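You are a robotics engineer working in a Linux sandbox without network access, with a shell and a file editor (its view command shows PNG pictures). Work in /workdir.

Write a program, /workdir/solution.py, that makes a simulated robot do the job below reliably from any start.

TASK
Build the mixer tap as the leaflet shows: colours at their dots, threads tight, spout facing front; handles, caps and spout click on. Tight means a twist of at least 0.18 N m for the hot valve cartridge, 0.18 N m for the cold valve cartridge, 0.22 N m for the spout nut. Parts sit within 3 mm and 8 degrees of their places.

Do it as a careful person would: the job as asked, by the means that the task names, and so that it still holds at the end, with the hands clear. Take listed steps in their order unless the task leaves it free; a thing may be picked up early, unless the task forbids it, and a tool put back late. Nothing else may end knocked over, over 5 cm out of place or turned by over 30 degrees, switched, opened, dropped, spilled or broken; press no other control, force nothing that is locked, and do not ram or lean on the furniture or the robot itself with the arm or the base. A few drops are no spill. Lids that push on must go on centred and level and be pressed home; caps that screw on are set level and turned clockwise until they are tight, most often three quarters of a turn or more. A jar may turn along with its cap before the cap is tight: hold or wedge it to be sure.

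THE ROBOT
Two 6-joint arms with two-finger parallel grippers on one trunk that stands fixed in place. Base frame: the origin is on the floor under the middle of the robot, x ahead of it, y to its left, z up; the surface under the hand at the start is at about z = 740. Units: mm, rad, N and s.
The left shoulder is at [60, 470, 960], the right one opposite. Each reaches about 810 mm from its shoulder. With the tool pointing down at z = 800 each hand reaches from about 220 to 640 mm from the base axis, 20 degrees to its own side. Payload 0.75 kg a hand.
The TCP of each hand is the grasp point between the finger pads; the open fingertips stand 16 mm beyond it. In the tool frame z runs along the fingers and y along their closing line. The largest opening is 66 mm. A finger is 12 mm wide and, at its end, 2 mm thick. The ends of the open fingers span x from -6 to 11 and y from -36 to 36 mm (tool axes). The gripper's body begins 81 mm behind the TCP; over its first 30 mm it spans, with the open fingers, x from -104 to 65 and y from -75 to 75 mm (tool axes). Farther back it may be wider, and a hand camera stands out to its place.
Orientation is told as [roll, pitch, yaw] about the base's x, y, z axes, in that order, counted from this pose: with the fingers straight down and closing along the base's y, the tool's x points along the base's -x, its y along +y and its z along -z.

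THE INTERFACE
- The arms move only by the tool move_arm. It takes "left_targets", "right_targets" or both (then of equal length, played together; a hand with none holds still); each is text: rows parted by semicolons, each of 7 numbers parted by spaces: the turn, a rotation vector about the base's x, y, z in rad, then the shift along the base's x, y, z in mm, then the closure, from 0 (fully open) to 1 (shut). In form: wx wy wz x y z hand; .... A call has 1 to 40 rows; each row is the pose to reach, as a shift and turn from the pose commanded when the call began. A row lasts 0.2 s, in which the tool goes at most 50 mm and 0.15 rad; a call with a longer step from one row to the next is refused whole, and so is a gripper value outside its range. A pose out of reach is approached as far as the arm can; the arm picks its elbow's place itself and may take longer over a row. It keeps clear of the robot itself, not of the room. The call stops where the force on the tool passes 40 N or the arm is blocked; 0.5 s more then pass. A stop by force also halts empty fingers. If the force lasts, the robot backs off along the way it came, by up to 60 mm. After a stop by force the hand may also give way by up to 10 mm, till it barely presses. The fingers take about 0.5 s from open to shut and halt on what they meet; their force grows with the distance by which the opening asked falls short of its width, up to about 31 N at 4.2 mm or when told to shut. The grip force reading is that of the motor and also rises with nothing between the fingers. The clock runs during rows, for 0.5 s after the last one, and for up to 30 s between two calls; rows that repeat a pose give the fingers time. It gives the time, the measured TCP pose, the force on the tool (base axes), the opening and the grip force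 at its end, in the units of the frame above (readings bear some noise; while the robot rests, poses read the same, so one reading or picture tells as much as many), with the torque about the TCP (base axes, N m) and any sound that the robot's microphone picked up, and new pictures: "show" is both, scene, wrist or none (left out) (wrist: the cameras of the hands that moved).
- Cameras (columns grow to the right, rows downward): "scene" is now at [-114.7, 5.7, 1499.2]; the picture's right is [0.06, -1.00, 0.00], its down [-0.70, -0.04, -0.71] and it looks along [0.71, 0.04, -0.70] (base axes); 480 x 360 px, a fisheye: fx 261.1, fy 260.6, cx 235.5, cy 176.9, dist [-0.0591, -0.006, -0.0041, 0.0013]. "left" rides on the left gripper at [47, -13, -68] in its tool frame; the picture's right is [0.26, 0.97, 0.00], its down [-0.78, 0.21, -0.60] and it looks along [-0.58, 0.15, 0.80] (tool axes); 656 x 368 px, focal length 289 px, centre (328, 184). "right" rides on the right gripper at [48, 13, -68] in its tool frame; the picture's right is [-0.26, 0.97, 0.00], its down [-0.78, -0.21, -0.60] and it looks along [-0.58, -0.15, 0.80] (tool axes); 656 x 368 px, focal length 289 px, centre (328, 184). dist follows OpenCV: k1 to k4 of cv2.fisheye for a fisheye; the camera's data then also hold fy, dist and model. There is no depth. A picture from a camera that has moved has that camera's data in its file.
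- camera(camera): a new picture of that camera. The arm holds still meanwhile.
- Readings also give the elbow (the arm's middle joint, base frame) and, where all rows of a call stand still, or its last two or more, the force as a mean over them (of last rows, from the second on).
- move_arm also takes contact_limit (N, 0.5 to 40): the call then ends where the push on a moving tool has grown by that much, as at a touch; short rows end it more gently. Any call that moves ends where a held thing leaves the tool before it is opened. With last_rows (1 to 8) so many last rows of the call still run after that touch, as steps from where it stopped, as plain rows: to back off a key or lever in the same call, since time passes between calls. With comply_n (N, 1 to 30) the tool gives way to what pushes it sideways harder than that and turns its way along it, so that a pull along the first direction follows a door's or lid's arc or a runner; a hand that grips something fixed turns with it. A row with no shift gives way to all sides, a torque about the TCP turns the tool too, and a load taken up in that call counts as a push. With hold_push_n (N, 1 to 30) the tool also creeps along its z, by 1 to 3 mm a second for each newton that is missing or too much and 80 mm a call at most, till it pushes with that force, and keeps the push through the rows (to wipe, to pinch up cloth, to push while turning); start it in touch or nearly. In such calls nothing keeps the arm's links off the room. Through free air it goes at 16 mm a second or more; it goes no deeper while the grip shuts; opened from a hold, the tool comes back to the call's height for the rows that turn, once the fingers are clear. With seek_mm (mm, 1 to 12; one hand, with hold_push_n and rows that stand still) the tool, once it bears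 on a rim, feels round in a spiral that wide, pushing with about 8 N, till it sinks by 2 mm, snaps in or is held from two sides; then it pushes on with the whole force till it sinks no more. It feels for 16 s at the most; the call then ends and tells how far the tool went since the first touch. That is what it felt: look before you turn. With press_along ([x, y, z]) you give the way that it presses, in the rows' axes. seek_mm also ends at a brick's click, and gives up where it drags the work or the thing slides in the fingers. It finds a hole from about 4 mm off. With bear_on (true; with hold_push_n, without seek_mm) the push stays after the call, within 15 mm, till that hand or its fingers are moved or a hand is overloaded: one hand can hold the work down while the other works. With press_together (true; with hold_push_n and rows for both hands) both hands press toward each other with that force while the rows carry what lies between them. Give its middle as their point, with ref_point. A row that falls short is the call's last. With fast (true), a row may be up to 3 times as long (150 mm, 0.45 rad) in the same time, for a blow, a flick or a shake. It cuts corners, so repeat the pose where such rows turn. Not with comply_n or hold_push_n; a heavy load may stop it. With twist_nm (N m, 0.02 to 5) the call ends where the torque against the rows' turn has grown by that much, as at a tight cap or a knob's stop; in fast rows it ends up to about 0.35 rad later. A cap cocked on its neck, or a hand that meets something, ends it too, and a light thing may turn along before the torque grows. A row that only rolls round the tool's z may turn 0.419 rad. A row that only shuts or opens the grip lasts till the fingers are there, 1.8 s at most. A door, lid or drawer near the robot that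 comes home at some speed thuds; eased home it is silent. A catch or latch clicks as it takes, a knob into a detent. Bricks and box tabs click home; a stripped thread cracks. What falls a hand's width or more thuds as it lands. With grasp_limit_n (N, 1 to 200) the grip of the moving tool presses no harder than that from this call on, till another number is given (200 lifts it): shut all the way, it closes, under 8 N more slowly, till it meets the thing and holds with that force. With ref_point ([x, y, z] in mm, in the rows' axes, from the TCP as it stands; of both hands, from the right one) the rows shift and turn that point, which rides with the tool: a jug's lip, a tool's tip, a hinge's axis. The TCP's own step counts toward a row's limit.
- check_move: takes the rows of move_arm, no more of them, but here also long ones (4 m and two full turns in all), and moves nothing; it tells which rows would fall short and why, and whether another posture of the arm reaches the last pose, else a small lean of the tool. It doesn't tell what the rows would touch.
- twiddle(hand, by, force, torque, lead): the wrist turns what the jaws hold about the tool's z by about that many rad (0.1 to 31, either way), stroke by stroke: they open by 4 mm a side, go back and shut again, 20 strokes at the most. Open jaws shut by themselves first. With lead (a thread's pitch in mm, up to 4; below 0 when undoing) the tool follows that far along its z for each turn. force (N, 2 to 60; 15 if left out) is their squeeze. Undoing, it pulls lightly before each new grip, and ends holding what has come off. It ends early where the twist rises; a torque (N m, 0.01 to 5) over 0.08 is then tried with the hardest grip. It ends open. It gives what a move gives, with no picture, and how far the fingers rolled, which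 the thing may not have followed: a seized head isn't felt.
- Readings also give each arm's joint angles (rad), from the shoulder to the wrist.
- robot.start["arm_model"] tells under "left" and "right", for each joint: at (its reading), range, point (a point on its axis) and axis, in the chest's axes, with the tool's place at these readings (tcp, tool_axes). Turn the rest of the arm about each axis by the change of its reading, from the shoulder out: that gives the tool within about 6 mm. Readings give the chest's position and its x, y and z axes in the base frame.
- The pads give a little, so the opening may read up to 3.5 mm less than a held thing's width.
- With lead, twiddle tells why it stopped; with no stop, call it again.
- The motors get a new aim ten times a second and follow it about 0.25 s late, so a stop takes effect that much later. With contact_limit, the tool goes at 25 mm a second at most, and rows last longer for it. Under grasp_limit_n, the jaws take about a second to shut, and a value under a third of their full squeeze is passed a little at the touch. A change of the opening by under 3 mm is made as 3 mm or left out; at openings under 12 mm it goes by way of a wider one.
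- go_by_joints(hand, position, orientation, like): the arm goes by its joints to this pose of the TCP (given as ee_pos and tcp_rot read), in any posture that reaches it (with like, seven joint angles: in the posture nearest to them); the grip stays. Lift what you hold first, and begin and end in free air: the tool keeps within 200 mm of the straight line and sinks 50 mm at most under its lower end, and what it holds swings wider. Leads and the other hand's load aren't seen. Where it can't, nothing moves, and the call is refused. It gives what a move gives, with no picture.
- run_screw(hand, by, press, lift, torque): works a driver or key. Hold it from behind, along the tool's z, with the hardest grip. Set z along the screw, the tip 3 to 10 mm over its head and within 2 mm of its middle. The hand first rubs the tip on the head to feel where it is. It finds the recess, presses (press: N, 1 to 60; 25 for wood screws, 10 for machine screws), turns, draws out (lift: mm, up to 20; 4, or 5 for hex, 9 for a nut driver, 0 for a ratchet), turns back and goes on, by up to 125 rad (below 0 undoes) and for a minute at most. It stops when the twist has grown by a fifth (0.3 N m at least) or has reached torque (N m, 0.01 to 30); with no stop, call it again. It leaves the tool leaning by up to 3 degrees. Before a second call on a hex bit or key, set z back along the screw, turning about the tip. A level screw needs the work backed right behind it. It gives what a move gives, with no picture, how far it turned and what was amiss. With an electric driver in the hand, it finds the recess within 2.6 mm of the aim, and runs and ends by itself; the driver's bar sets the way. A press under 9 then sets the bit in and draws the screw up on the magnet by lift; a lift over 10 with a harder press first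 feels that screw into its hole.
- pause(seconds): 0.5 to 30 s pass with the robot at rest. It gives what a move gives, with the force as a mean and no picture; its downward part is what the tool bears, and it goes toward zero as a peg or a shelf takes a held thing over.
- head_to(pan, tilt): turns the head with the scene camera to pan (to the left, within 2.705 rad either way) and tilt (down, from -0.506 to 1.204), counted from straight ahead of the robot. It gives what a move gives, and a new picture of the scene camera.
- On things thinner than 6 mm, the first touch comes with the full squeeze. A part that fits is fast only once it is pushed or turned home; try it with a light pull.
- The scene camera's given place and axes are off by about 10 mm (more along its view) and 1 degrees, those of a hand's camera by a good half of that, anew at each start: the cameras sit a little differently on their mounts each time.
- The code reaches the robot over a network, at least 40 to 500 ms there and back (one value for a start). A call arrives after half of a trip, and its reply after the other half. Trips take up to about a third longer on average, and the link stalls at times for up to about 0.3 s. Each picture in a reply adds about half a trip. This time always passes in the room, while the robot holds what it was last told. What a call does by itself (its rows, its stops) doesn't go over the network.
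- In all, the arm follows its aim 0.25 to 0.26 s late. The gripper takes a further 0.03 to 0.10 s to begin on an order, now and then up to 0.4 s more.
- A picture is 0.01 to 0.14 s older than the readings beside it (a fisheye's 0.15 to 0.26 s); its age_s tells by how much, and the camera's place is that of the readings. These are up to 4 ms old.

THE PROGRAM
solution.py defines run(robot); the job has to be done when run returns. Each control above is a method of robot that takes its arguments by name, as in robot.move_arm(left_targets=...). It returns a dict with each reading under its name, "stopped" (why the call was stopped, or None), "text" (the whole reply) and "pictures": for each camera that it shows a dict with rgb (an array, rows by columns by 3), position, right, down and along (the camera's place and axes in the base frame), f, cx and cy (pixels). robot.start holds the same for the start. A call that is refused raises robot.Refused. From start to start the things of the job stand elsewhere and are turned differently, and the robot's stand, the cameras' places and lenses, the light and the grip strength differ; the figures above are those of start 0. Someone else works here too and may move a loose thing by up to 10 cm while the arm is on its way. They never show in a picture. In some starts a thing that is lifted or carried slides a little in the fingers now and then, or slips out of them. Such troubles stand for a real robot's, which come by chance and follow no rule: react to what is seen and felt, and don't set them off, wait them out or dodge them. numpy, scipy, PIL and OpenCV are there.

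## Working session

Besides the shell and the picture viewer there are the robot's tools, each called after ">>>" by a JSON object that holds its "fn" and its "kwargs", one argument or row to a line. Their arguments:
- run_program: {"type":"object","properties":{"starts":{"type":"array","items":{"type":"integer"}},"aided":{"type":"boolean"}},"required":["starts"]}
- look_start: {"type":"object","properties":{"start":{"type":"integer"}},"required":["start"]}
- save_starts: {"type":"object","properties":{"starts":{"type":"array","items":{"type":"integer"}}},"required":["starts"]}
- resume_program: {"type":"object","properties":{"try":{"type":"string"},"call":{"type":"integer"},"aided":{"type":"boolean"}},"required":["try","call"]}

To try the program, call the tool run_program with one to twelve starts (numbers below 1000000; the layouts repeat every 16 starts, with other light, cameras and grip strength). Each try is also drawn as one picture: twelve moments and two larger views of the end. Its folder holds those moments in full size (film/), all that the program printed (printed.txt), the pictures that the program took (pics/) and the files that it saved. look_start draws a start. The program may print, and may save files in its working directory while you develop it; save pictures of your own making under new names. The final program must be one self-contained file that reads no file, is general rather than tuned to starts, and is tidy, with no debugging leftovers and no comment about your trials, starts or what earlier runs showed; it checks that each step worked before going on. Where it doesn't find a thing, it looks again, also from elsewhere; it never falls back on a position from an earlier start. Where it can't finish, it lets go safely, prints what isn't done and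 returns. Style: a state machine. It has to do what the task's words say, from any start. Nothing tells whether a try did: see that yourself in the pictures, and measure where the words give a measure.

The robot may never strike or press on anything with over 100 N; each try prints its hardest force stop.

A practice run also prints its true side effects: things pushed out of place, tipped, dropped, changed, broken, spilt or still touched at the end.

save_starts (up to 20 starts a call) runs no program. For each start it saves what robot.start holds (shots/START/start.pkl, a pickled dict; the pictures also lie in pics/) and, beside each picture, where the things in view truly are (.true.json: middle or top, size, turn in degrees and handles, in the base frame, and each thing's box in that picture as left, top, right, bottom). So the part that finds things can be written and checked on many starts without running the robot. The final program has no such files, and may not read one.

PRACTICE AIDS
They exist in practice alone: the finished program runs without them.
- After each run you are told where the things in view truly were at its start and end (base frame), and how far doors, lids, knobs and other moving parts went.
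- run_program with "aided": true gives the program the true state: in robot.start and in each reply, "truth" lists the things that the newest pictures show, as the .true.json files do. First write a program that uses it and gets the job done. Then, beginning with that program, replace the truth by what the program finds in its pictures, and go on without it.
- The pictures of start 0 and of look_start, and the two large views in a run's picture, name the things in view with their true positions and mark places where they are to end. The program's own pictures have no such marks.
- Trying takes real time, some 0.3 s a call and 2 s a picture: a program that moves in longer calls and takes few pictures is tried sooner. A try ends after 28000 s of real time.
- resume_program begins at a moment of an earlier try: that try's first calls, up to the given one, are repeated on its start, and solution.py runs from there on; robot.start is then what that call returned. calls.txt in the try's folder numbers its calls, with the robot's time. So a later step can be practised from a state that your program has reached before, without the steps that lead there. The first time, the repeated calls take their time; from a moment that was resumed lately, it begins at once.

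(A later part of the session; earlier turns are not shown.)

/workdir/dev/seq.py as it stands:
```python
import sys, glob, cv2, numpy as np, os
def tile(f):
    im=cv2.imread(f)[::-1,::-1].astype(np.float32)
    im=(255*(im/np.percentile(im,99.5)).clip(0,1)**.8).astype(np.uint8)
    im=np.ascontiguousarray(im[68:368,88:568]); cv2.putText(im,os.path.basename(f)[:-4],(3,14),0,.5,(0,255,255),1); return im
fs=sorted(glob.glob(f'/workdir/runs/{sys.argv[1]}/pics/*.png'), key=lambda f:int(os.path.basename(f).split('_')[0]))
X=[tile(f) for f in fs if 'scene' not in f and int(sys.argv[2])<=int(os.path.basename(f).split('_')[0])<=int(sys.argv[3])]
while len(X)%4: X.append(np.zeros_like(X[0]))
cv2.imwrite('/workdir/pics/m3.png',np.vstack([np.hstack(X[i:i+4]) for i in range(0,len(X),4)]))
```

View /workdir/pics/m2.png

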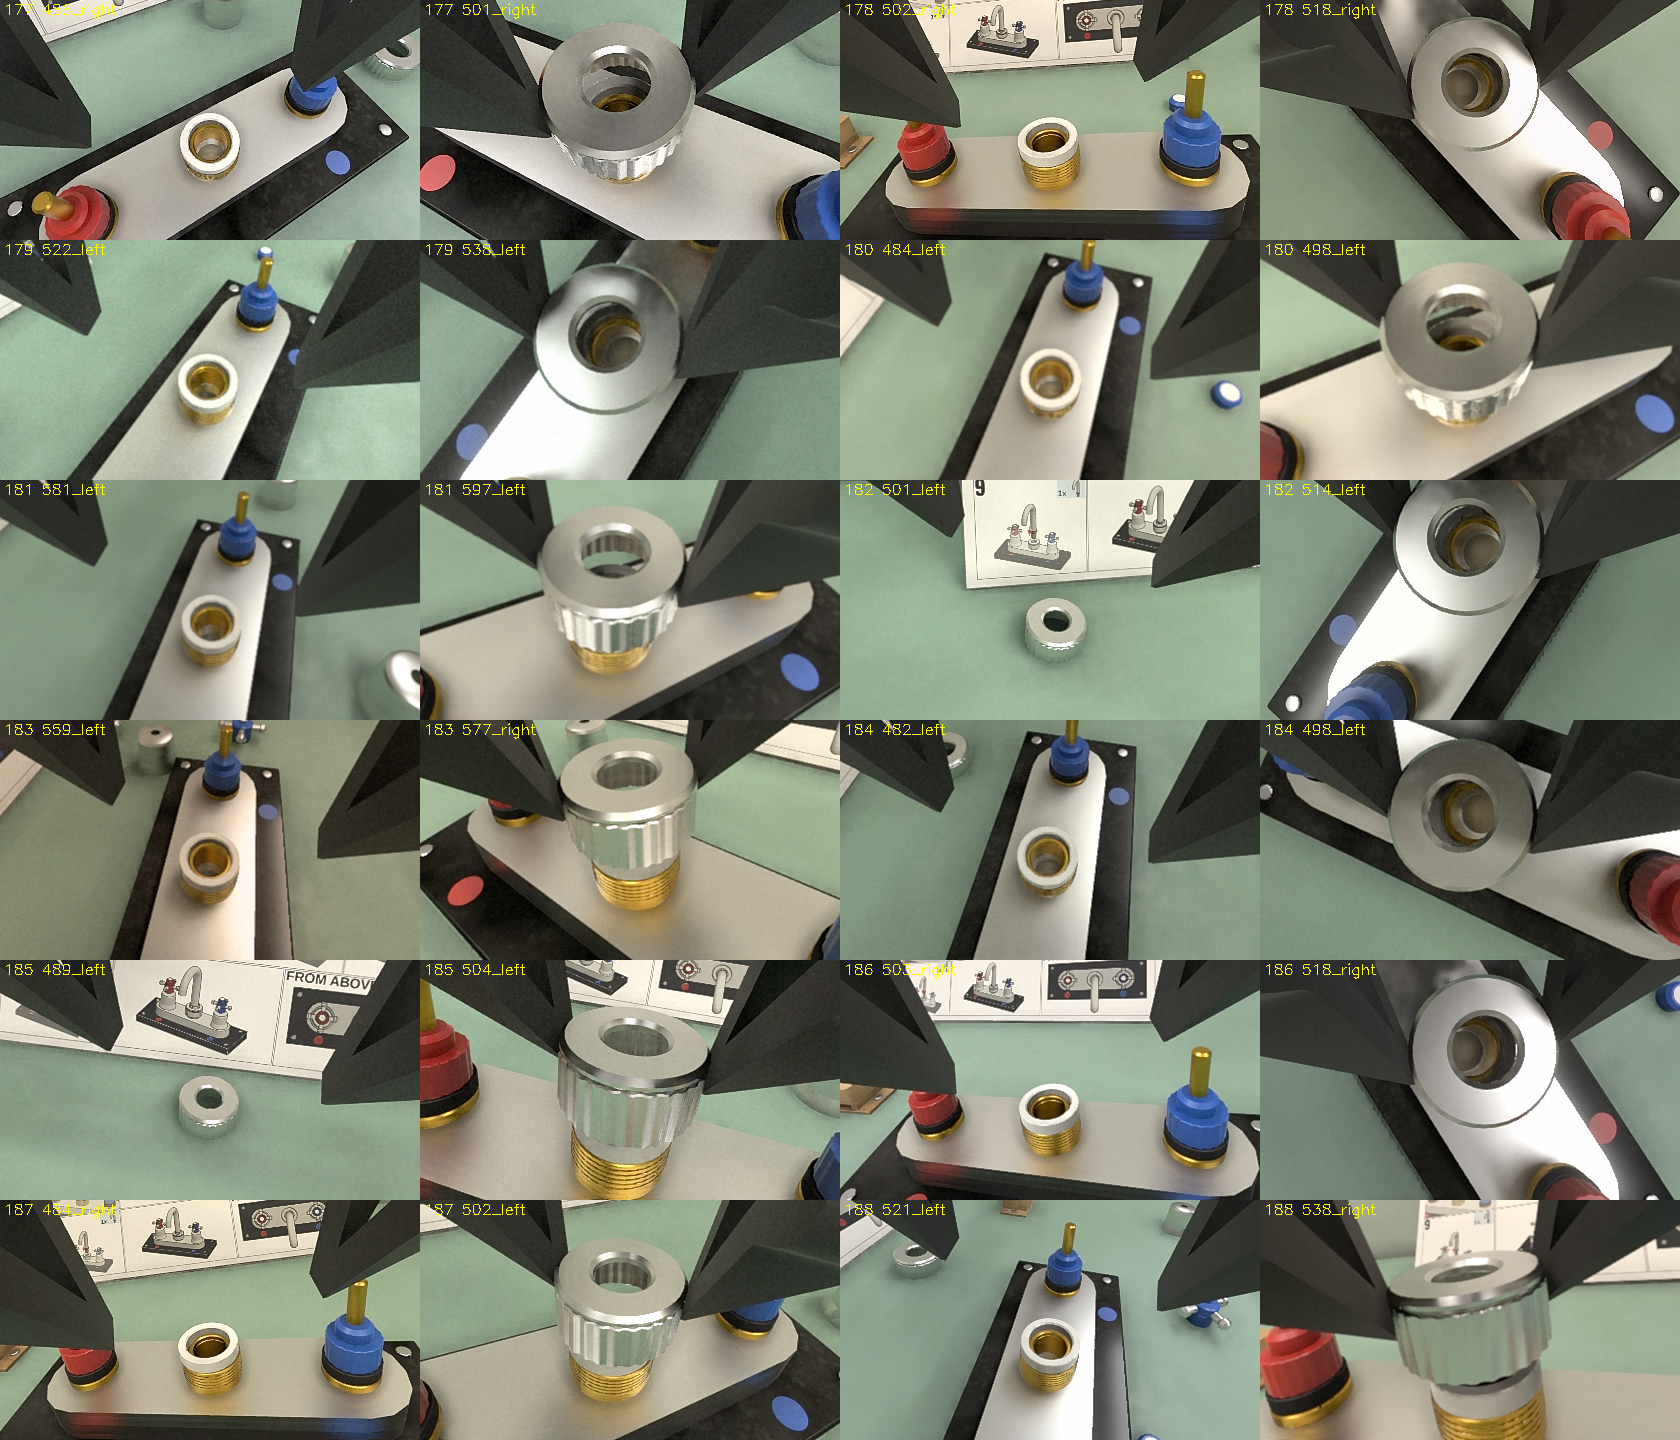

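View /workdir/pics/m3.png

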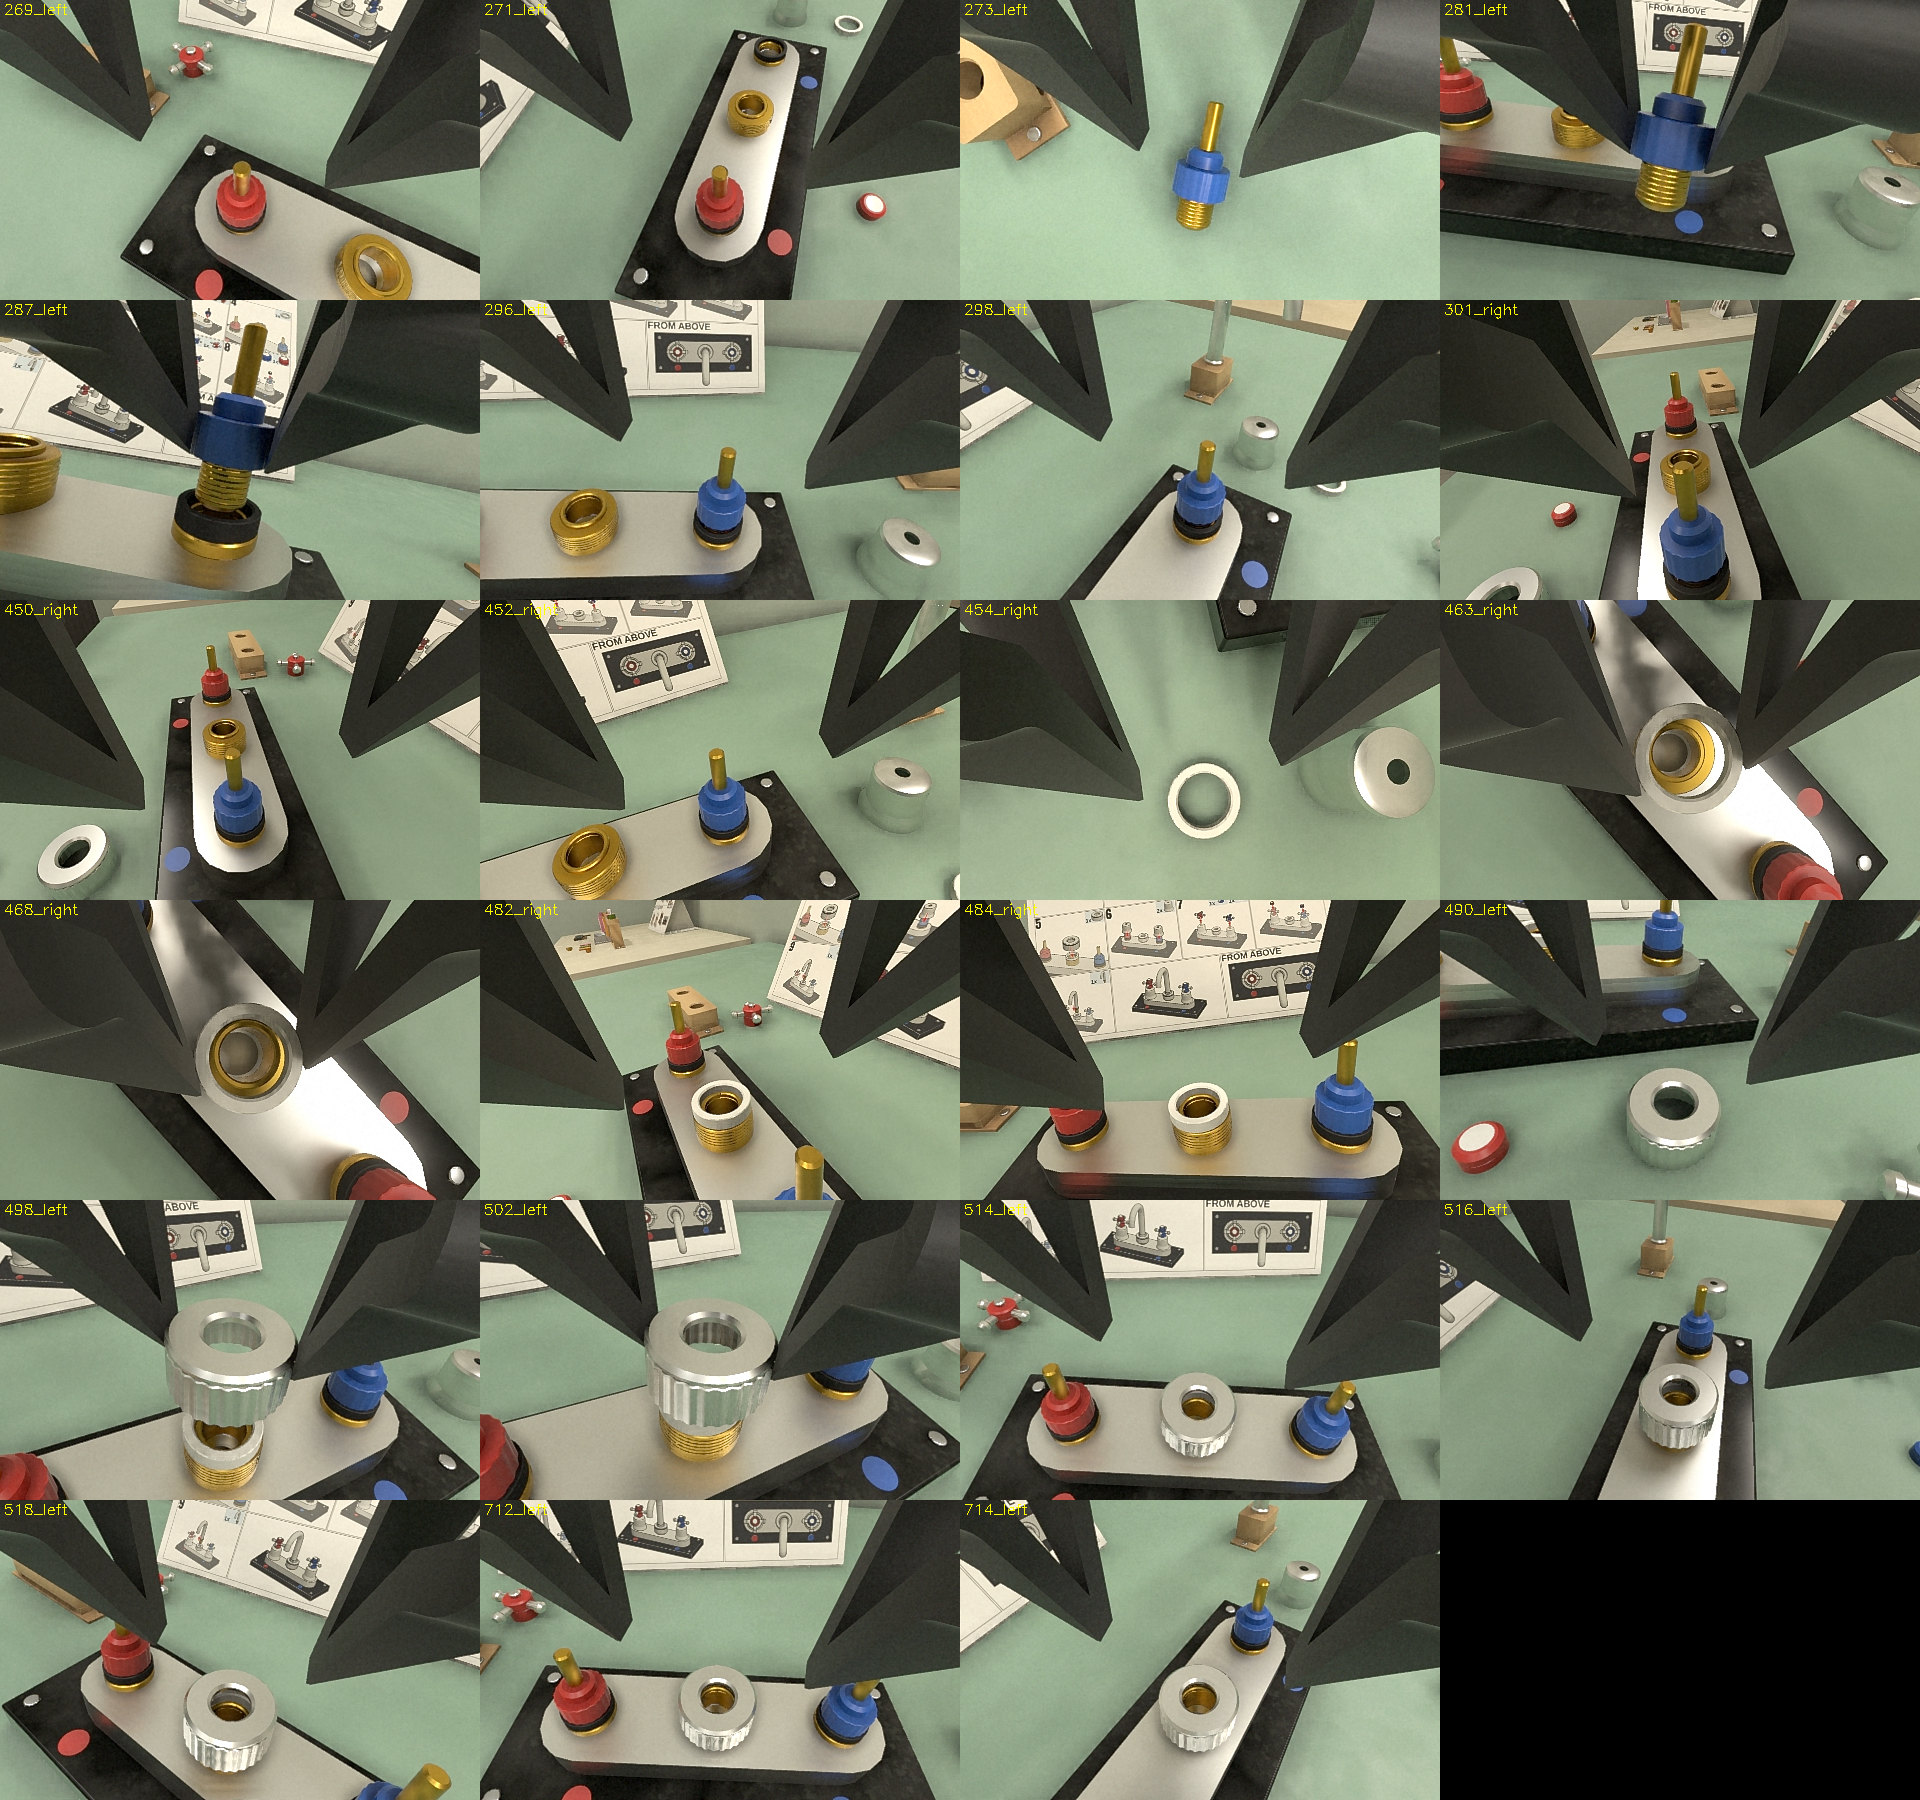

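```bash
cd /workdir; python3 dev/seq.py 087_start183 60 190; cp pics/m3.png pics/m.png; python3 dev/seq.py 087_start180 618 745; sed -n '655,700p' runs/087_start187/calls.txt | tr '\n' ';' | cut -c1-1500; echo; grep -nE "^\s*#" solution.py | grep -v -- "-----" | cut -c1-160; grep -nE "print\(|import " solution.py; md5sum solution.py dev/final_ctx14.py
```

```text
655 1274.6 s go_by_joints;656 1276.7 s move_arm;657 1276.9 s camera;658 1279.9 s move_arm;659 1280.0 s camera;660 1285.0 s move_arm;661 1285.2 s camera;662 1286.8 s move_arm;663 1288.3 s move_arm;664 1289.3 s move_arm;665 1290.4 s move_arm;666 1291.5 s move_arm;667 1292.7 s move_arm;668 1294.2 s move_arm;669 1296.4 s move_arm;670 1298.6 s move_arm;671 1300.2 s move_arm;672 1301.9 s move_arm;673 1304.1 s move_arm;674 1305.4 s move_arm;675 1310.4 s move_arm;676 1311.7 s move_arm;677 1313.8 s move_arm;678 1315.1 s move_arm;679 1317.0 s move_arm;680 1318.7 s move_arm;681 1320.9 s move_arm;682 1322.6 s move_arm;683 1324.3 s move_arm;684 1325.5 s move_arm;685 1327.4 s move_arm;686 1331.0 s move_arm;687 1331.1 s camera;688 1334.5 s move_arm;689 1334.7 s camera;690 1340.0 s move_arm;691 1340.2 s camera;692 1341.8 s move_arm;693 1343.1 s move_arm;694 1344.2 s move_arm;695 1345.3 s move_arm;696 1346.5 s move_arm;697 1347.6 s move_arm;698 1349.1 s move_arm;699 1350.6 s move_arm;700 1355.7 s move_arm;

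142:# For each kind of surface, a mix of red, green and blue in which it outshines its surroundings.
153:# A convex piece of a model. Later pieces hide earlier ones, and one of no weight only hides.
154:# The edges of a piece that is in doubt may run from light to dark either way.
422:# A box with upright rounded edges, for keeping clear of: a cylinder if its half sizes are nil.
425:# A part is held at this height on its axis, that far above the fingers' lowest corner, and keeps a share of its width.
657:# The arm's errors: joint zeros, the shoulder's place, the tool's mount, and a rest that depends on the posture.
1425:# Heights of a part's foot: where it is clear of the tap, where it must be in line, where it rests, where it is home.
5:import copy
6:from collections import namedtuple
7:from enum import Enum
8:from itertools import product
10:import cv2
11:import numpy as np
12:from scipy.spatial.transform import Rotation
1468:                print(f'{state.name}: {setback}')
1724:            print(f'Not done: the {step.name}')
932235950318c7cb1f2eaf59c4bc20ae  solution.py
932235950318c7cb1f2eaf59c4bc20ae  dev/final_ctx14.py
```

View /workdir/pics/m.png

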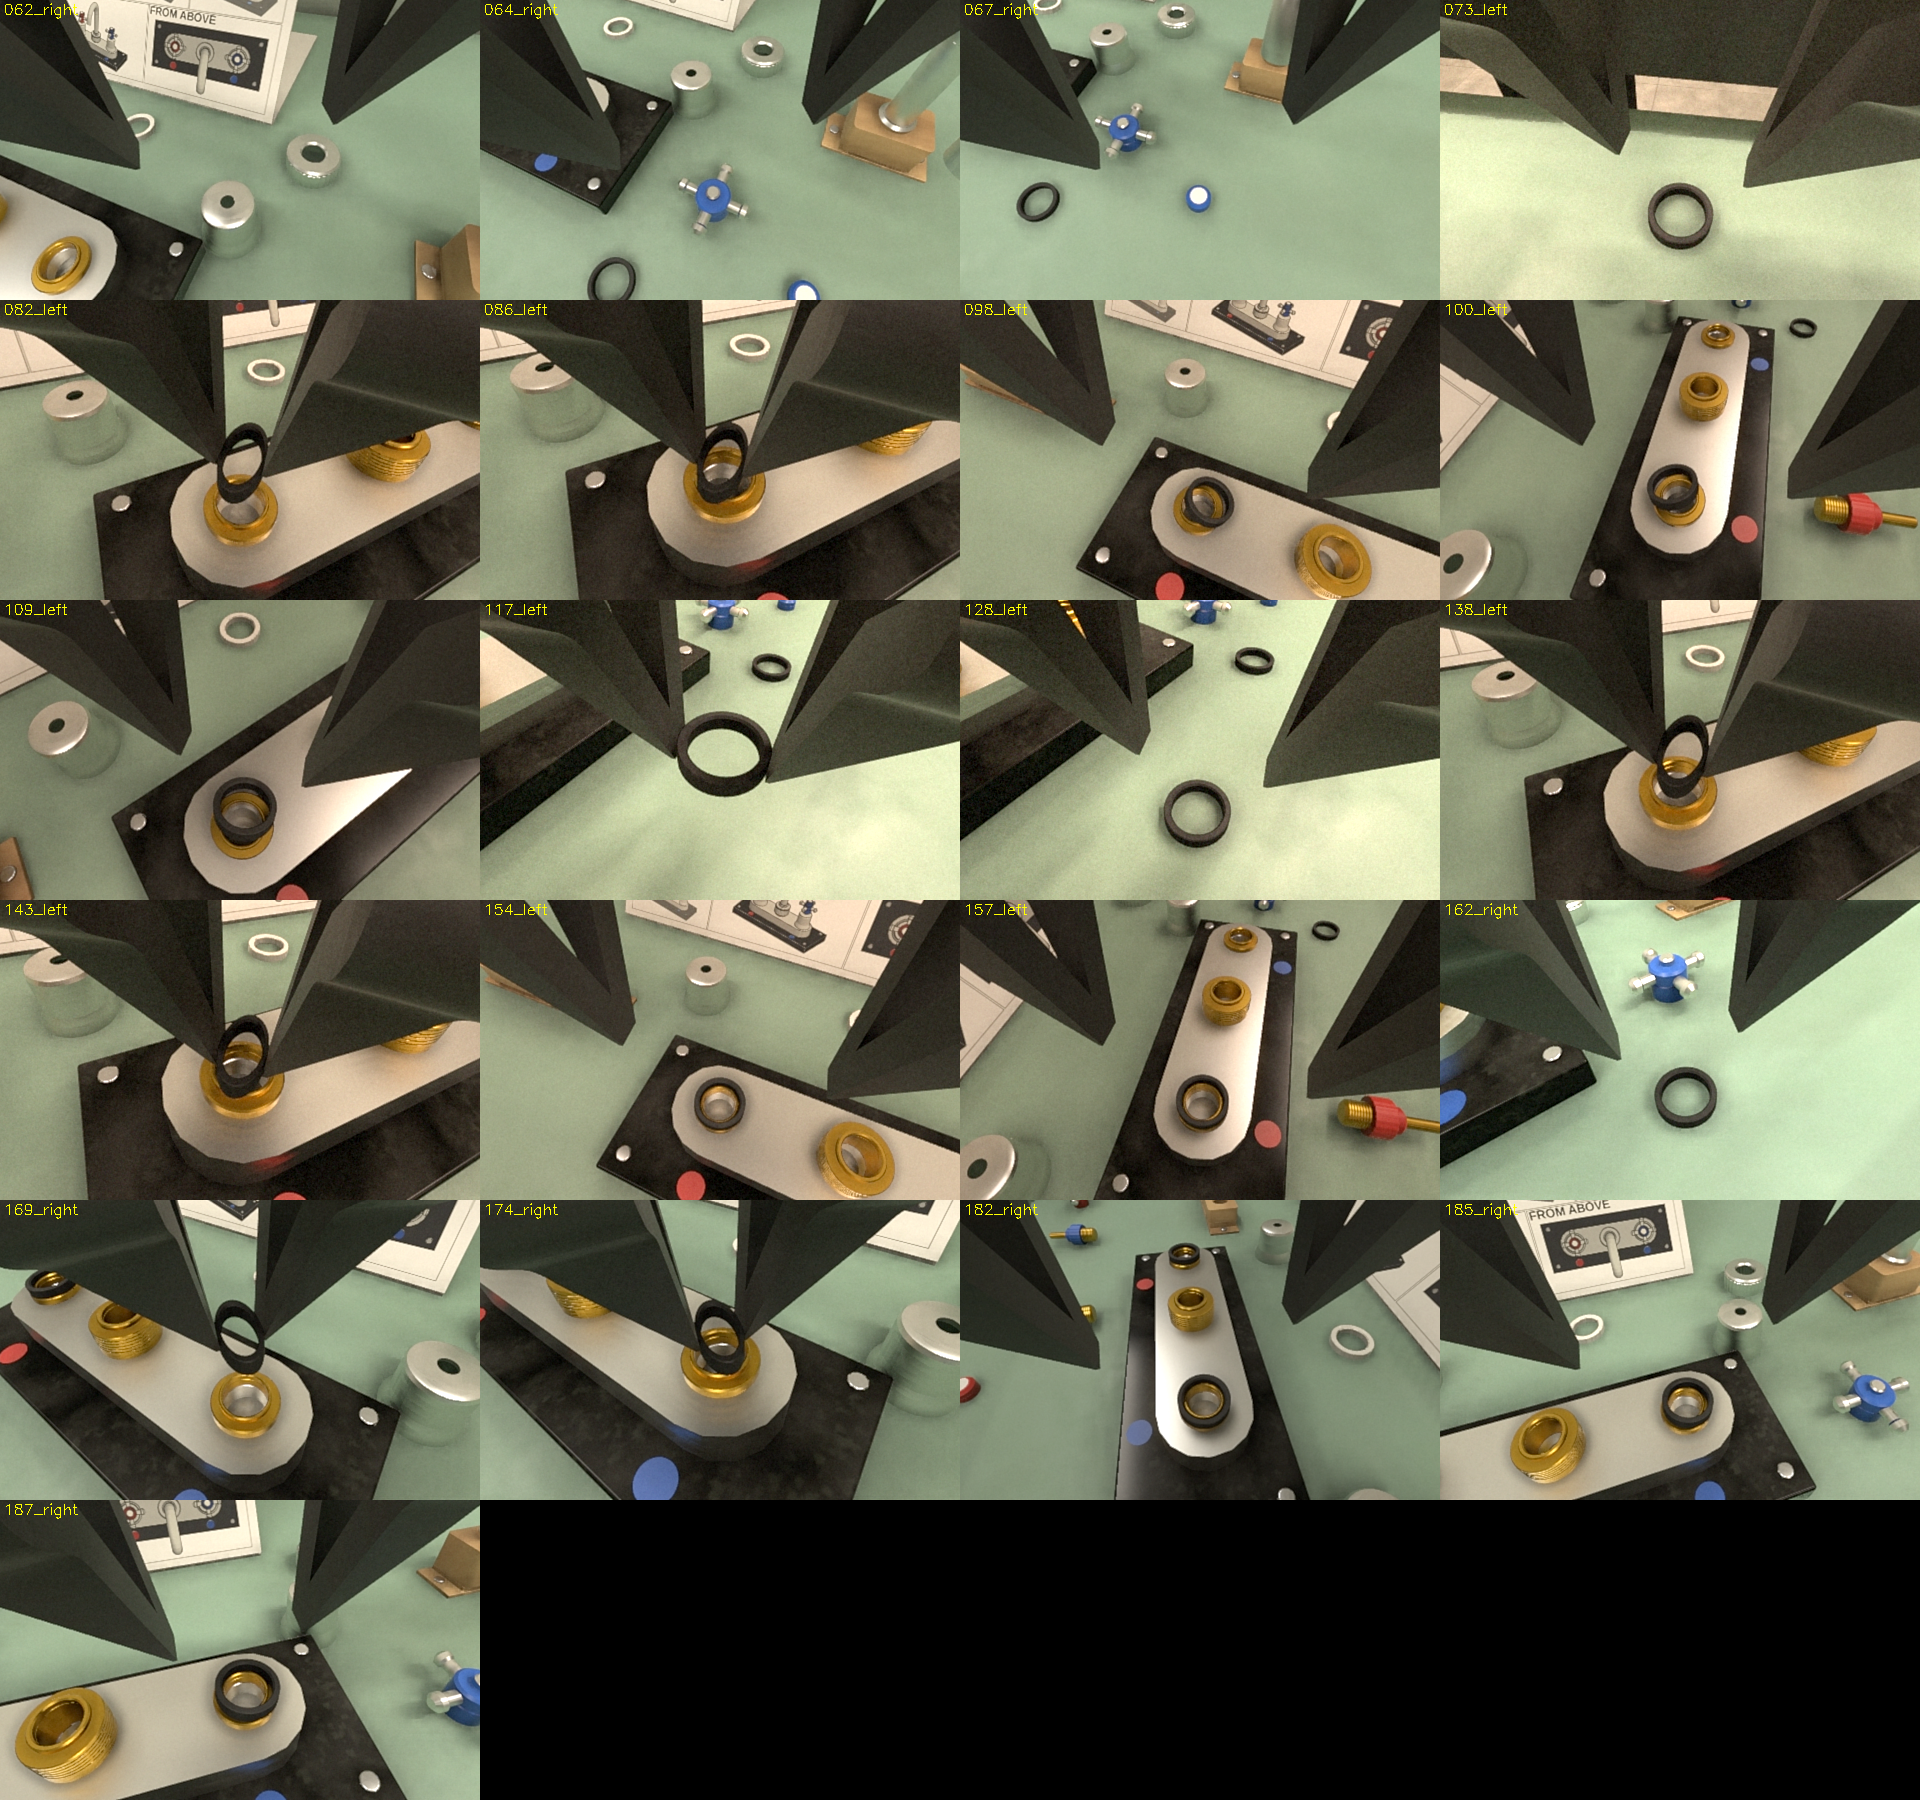

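View /workdir/pics/m3.png

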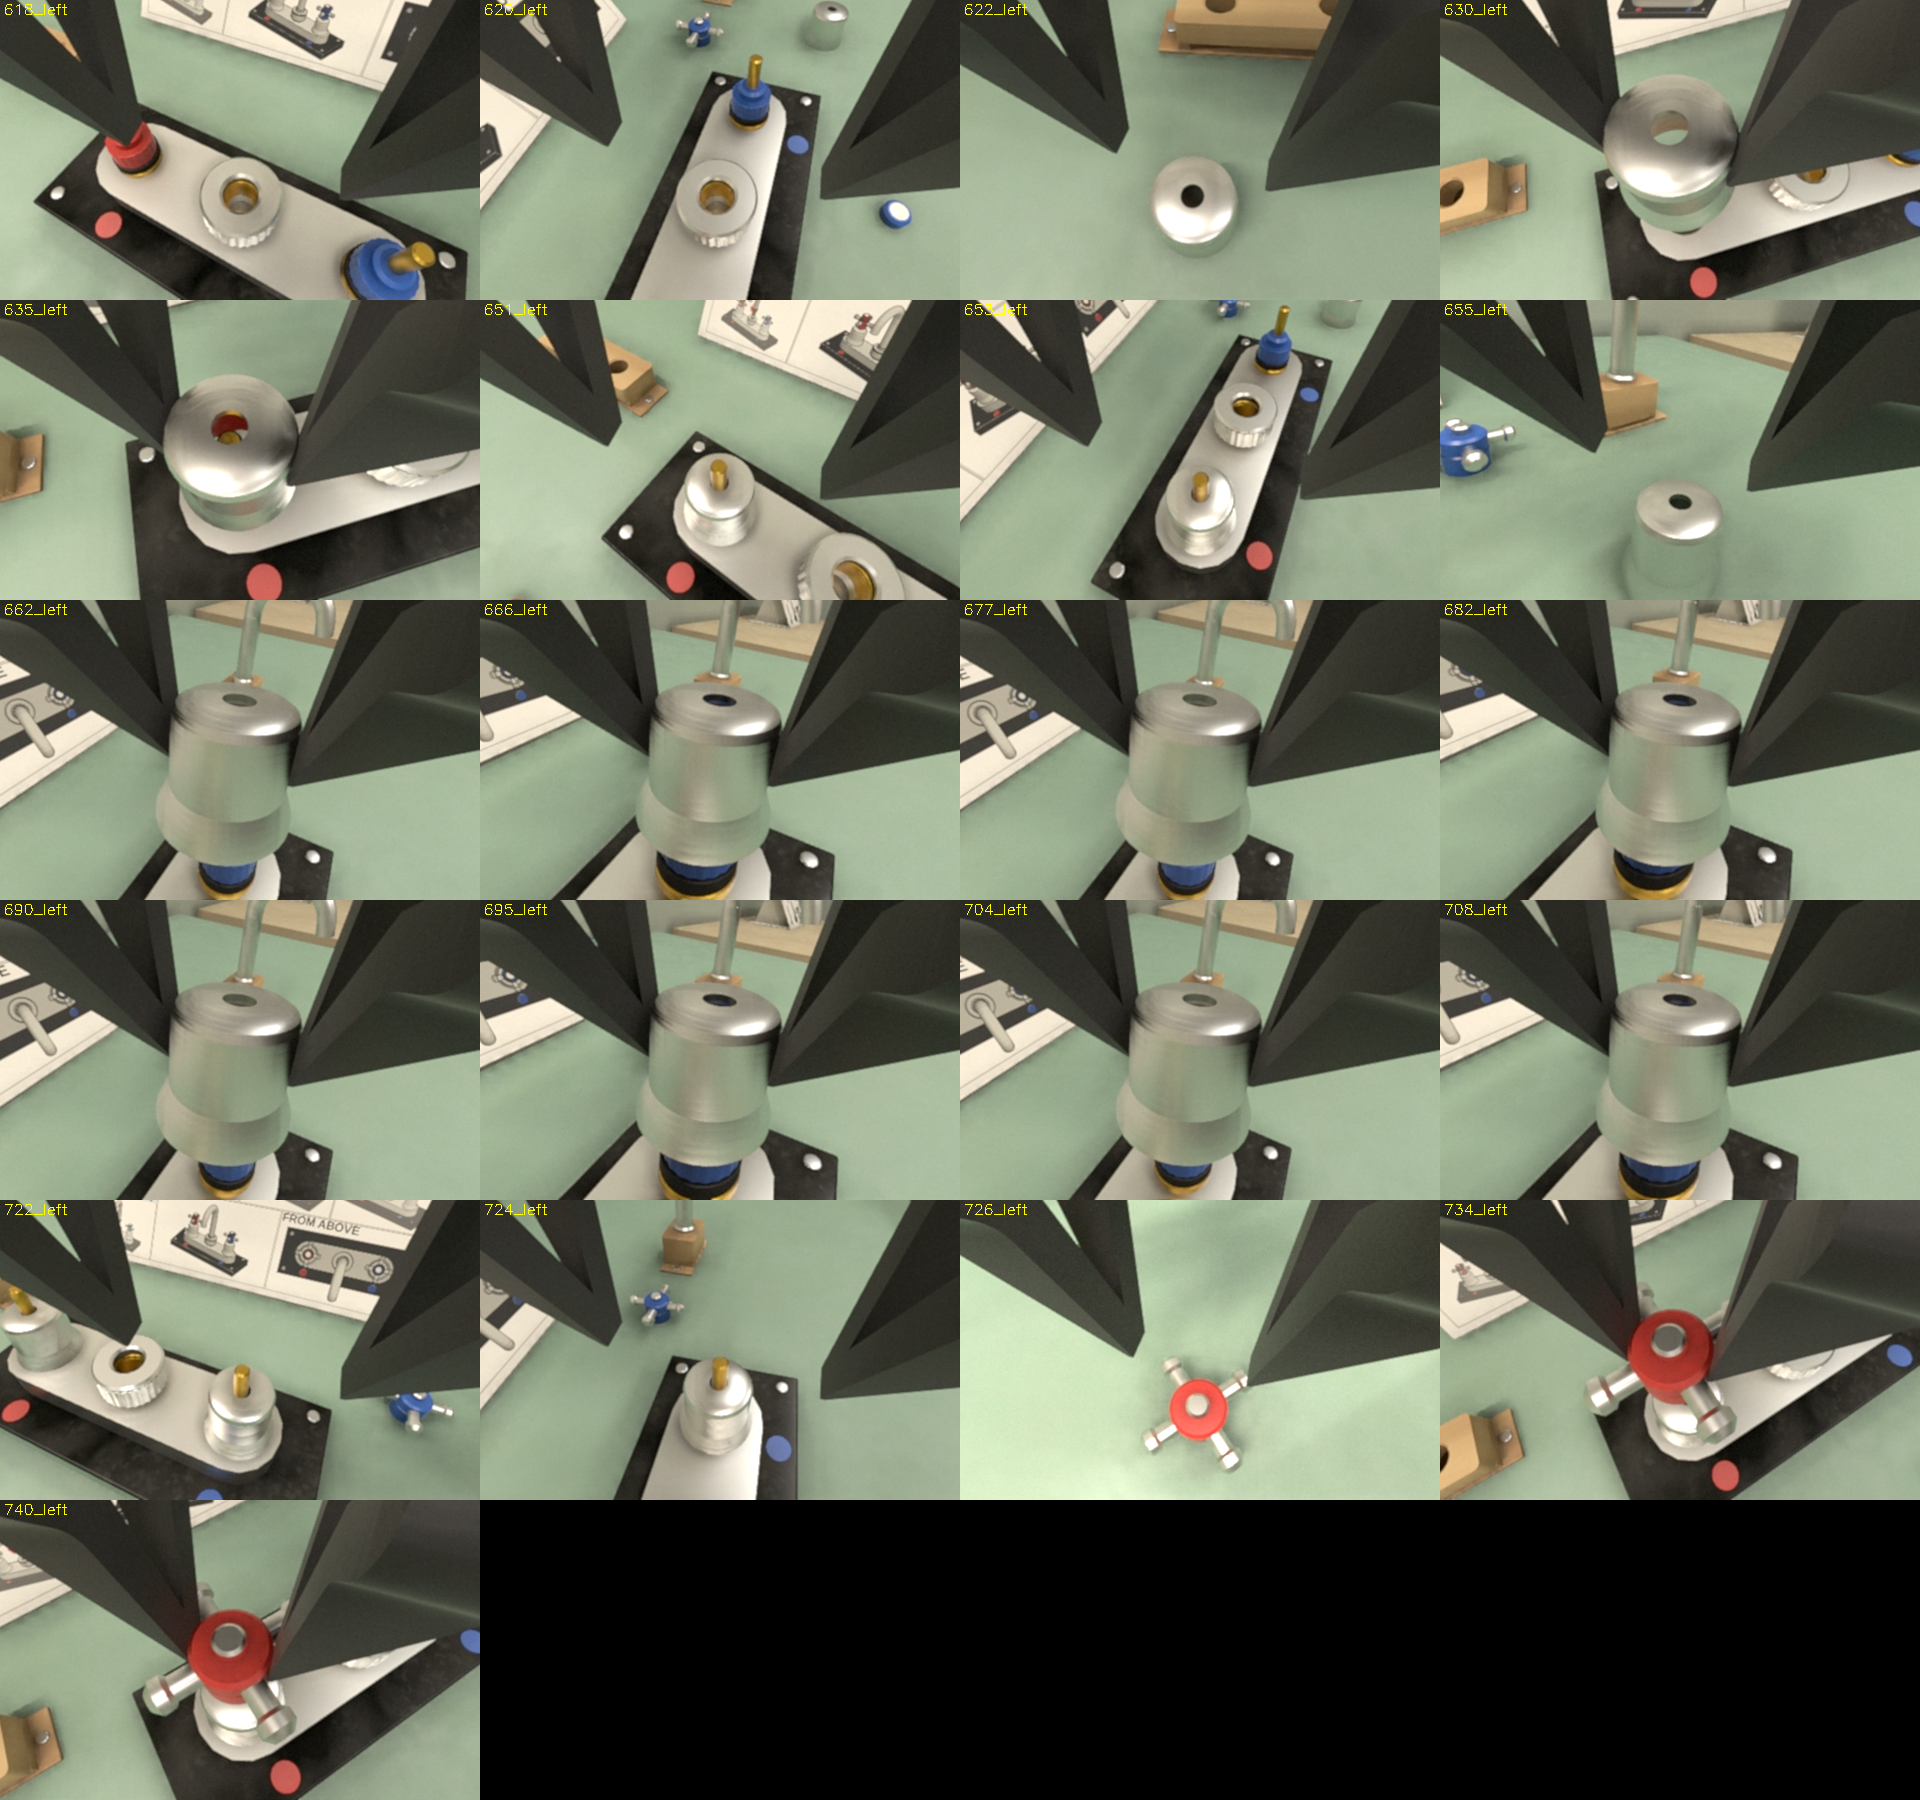

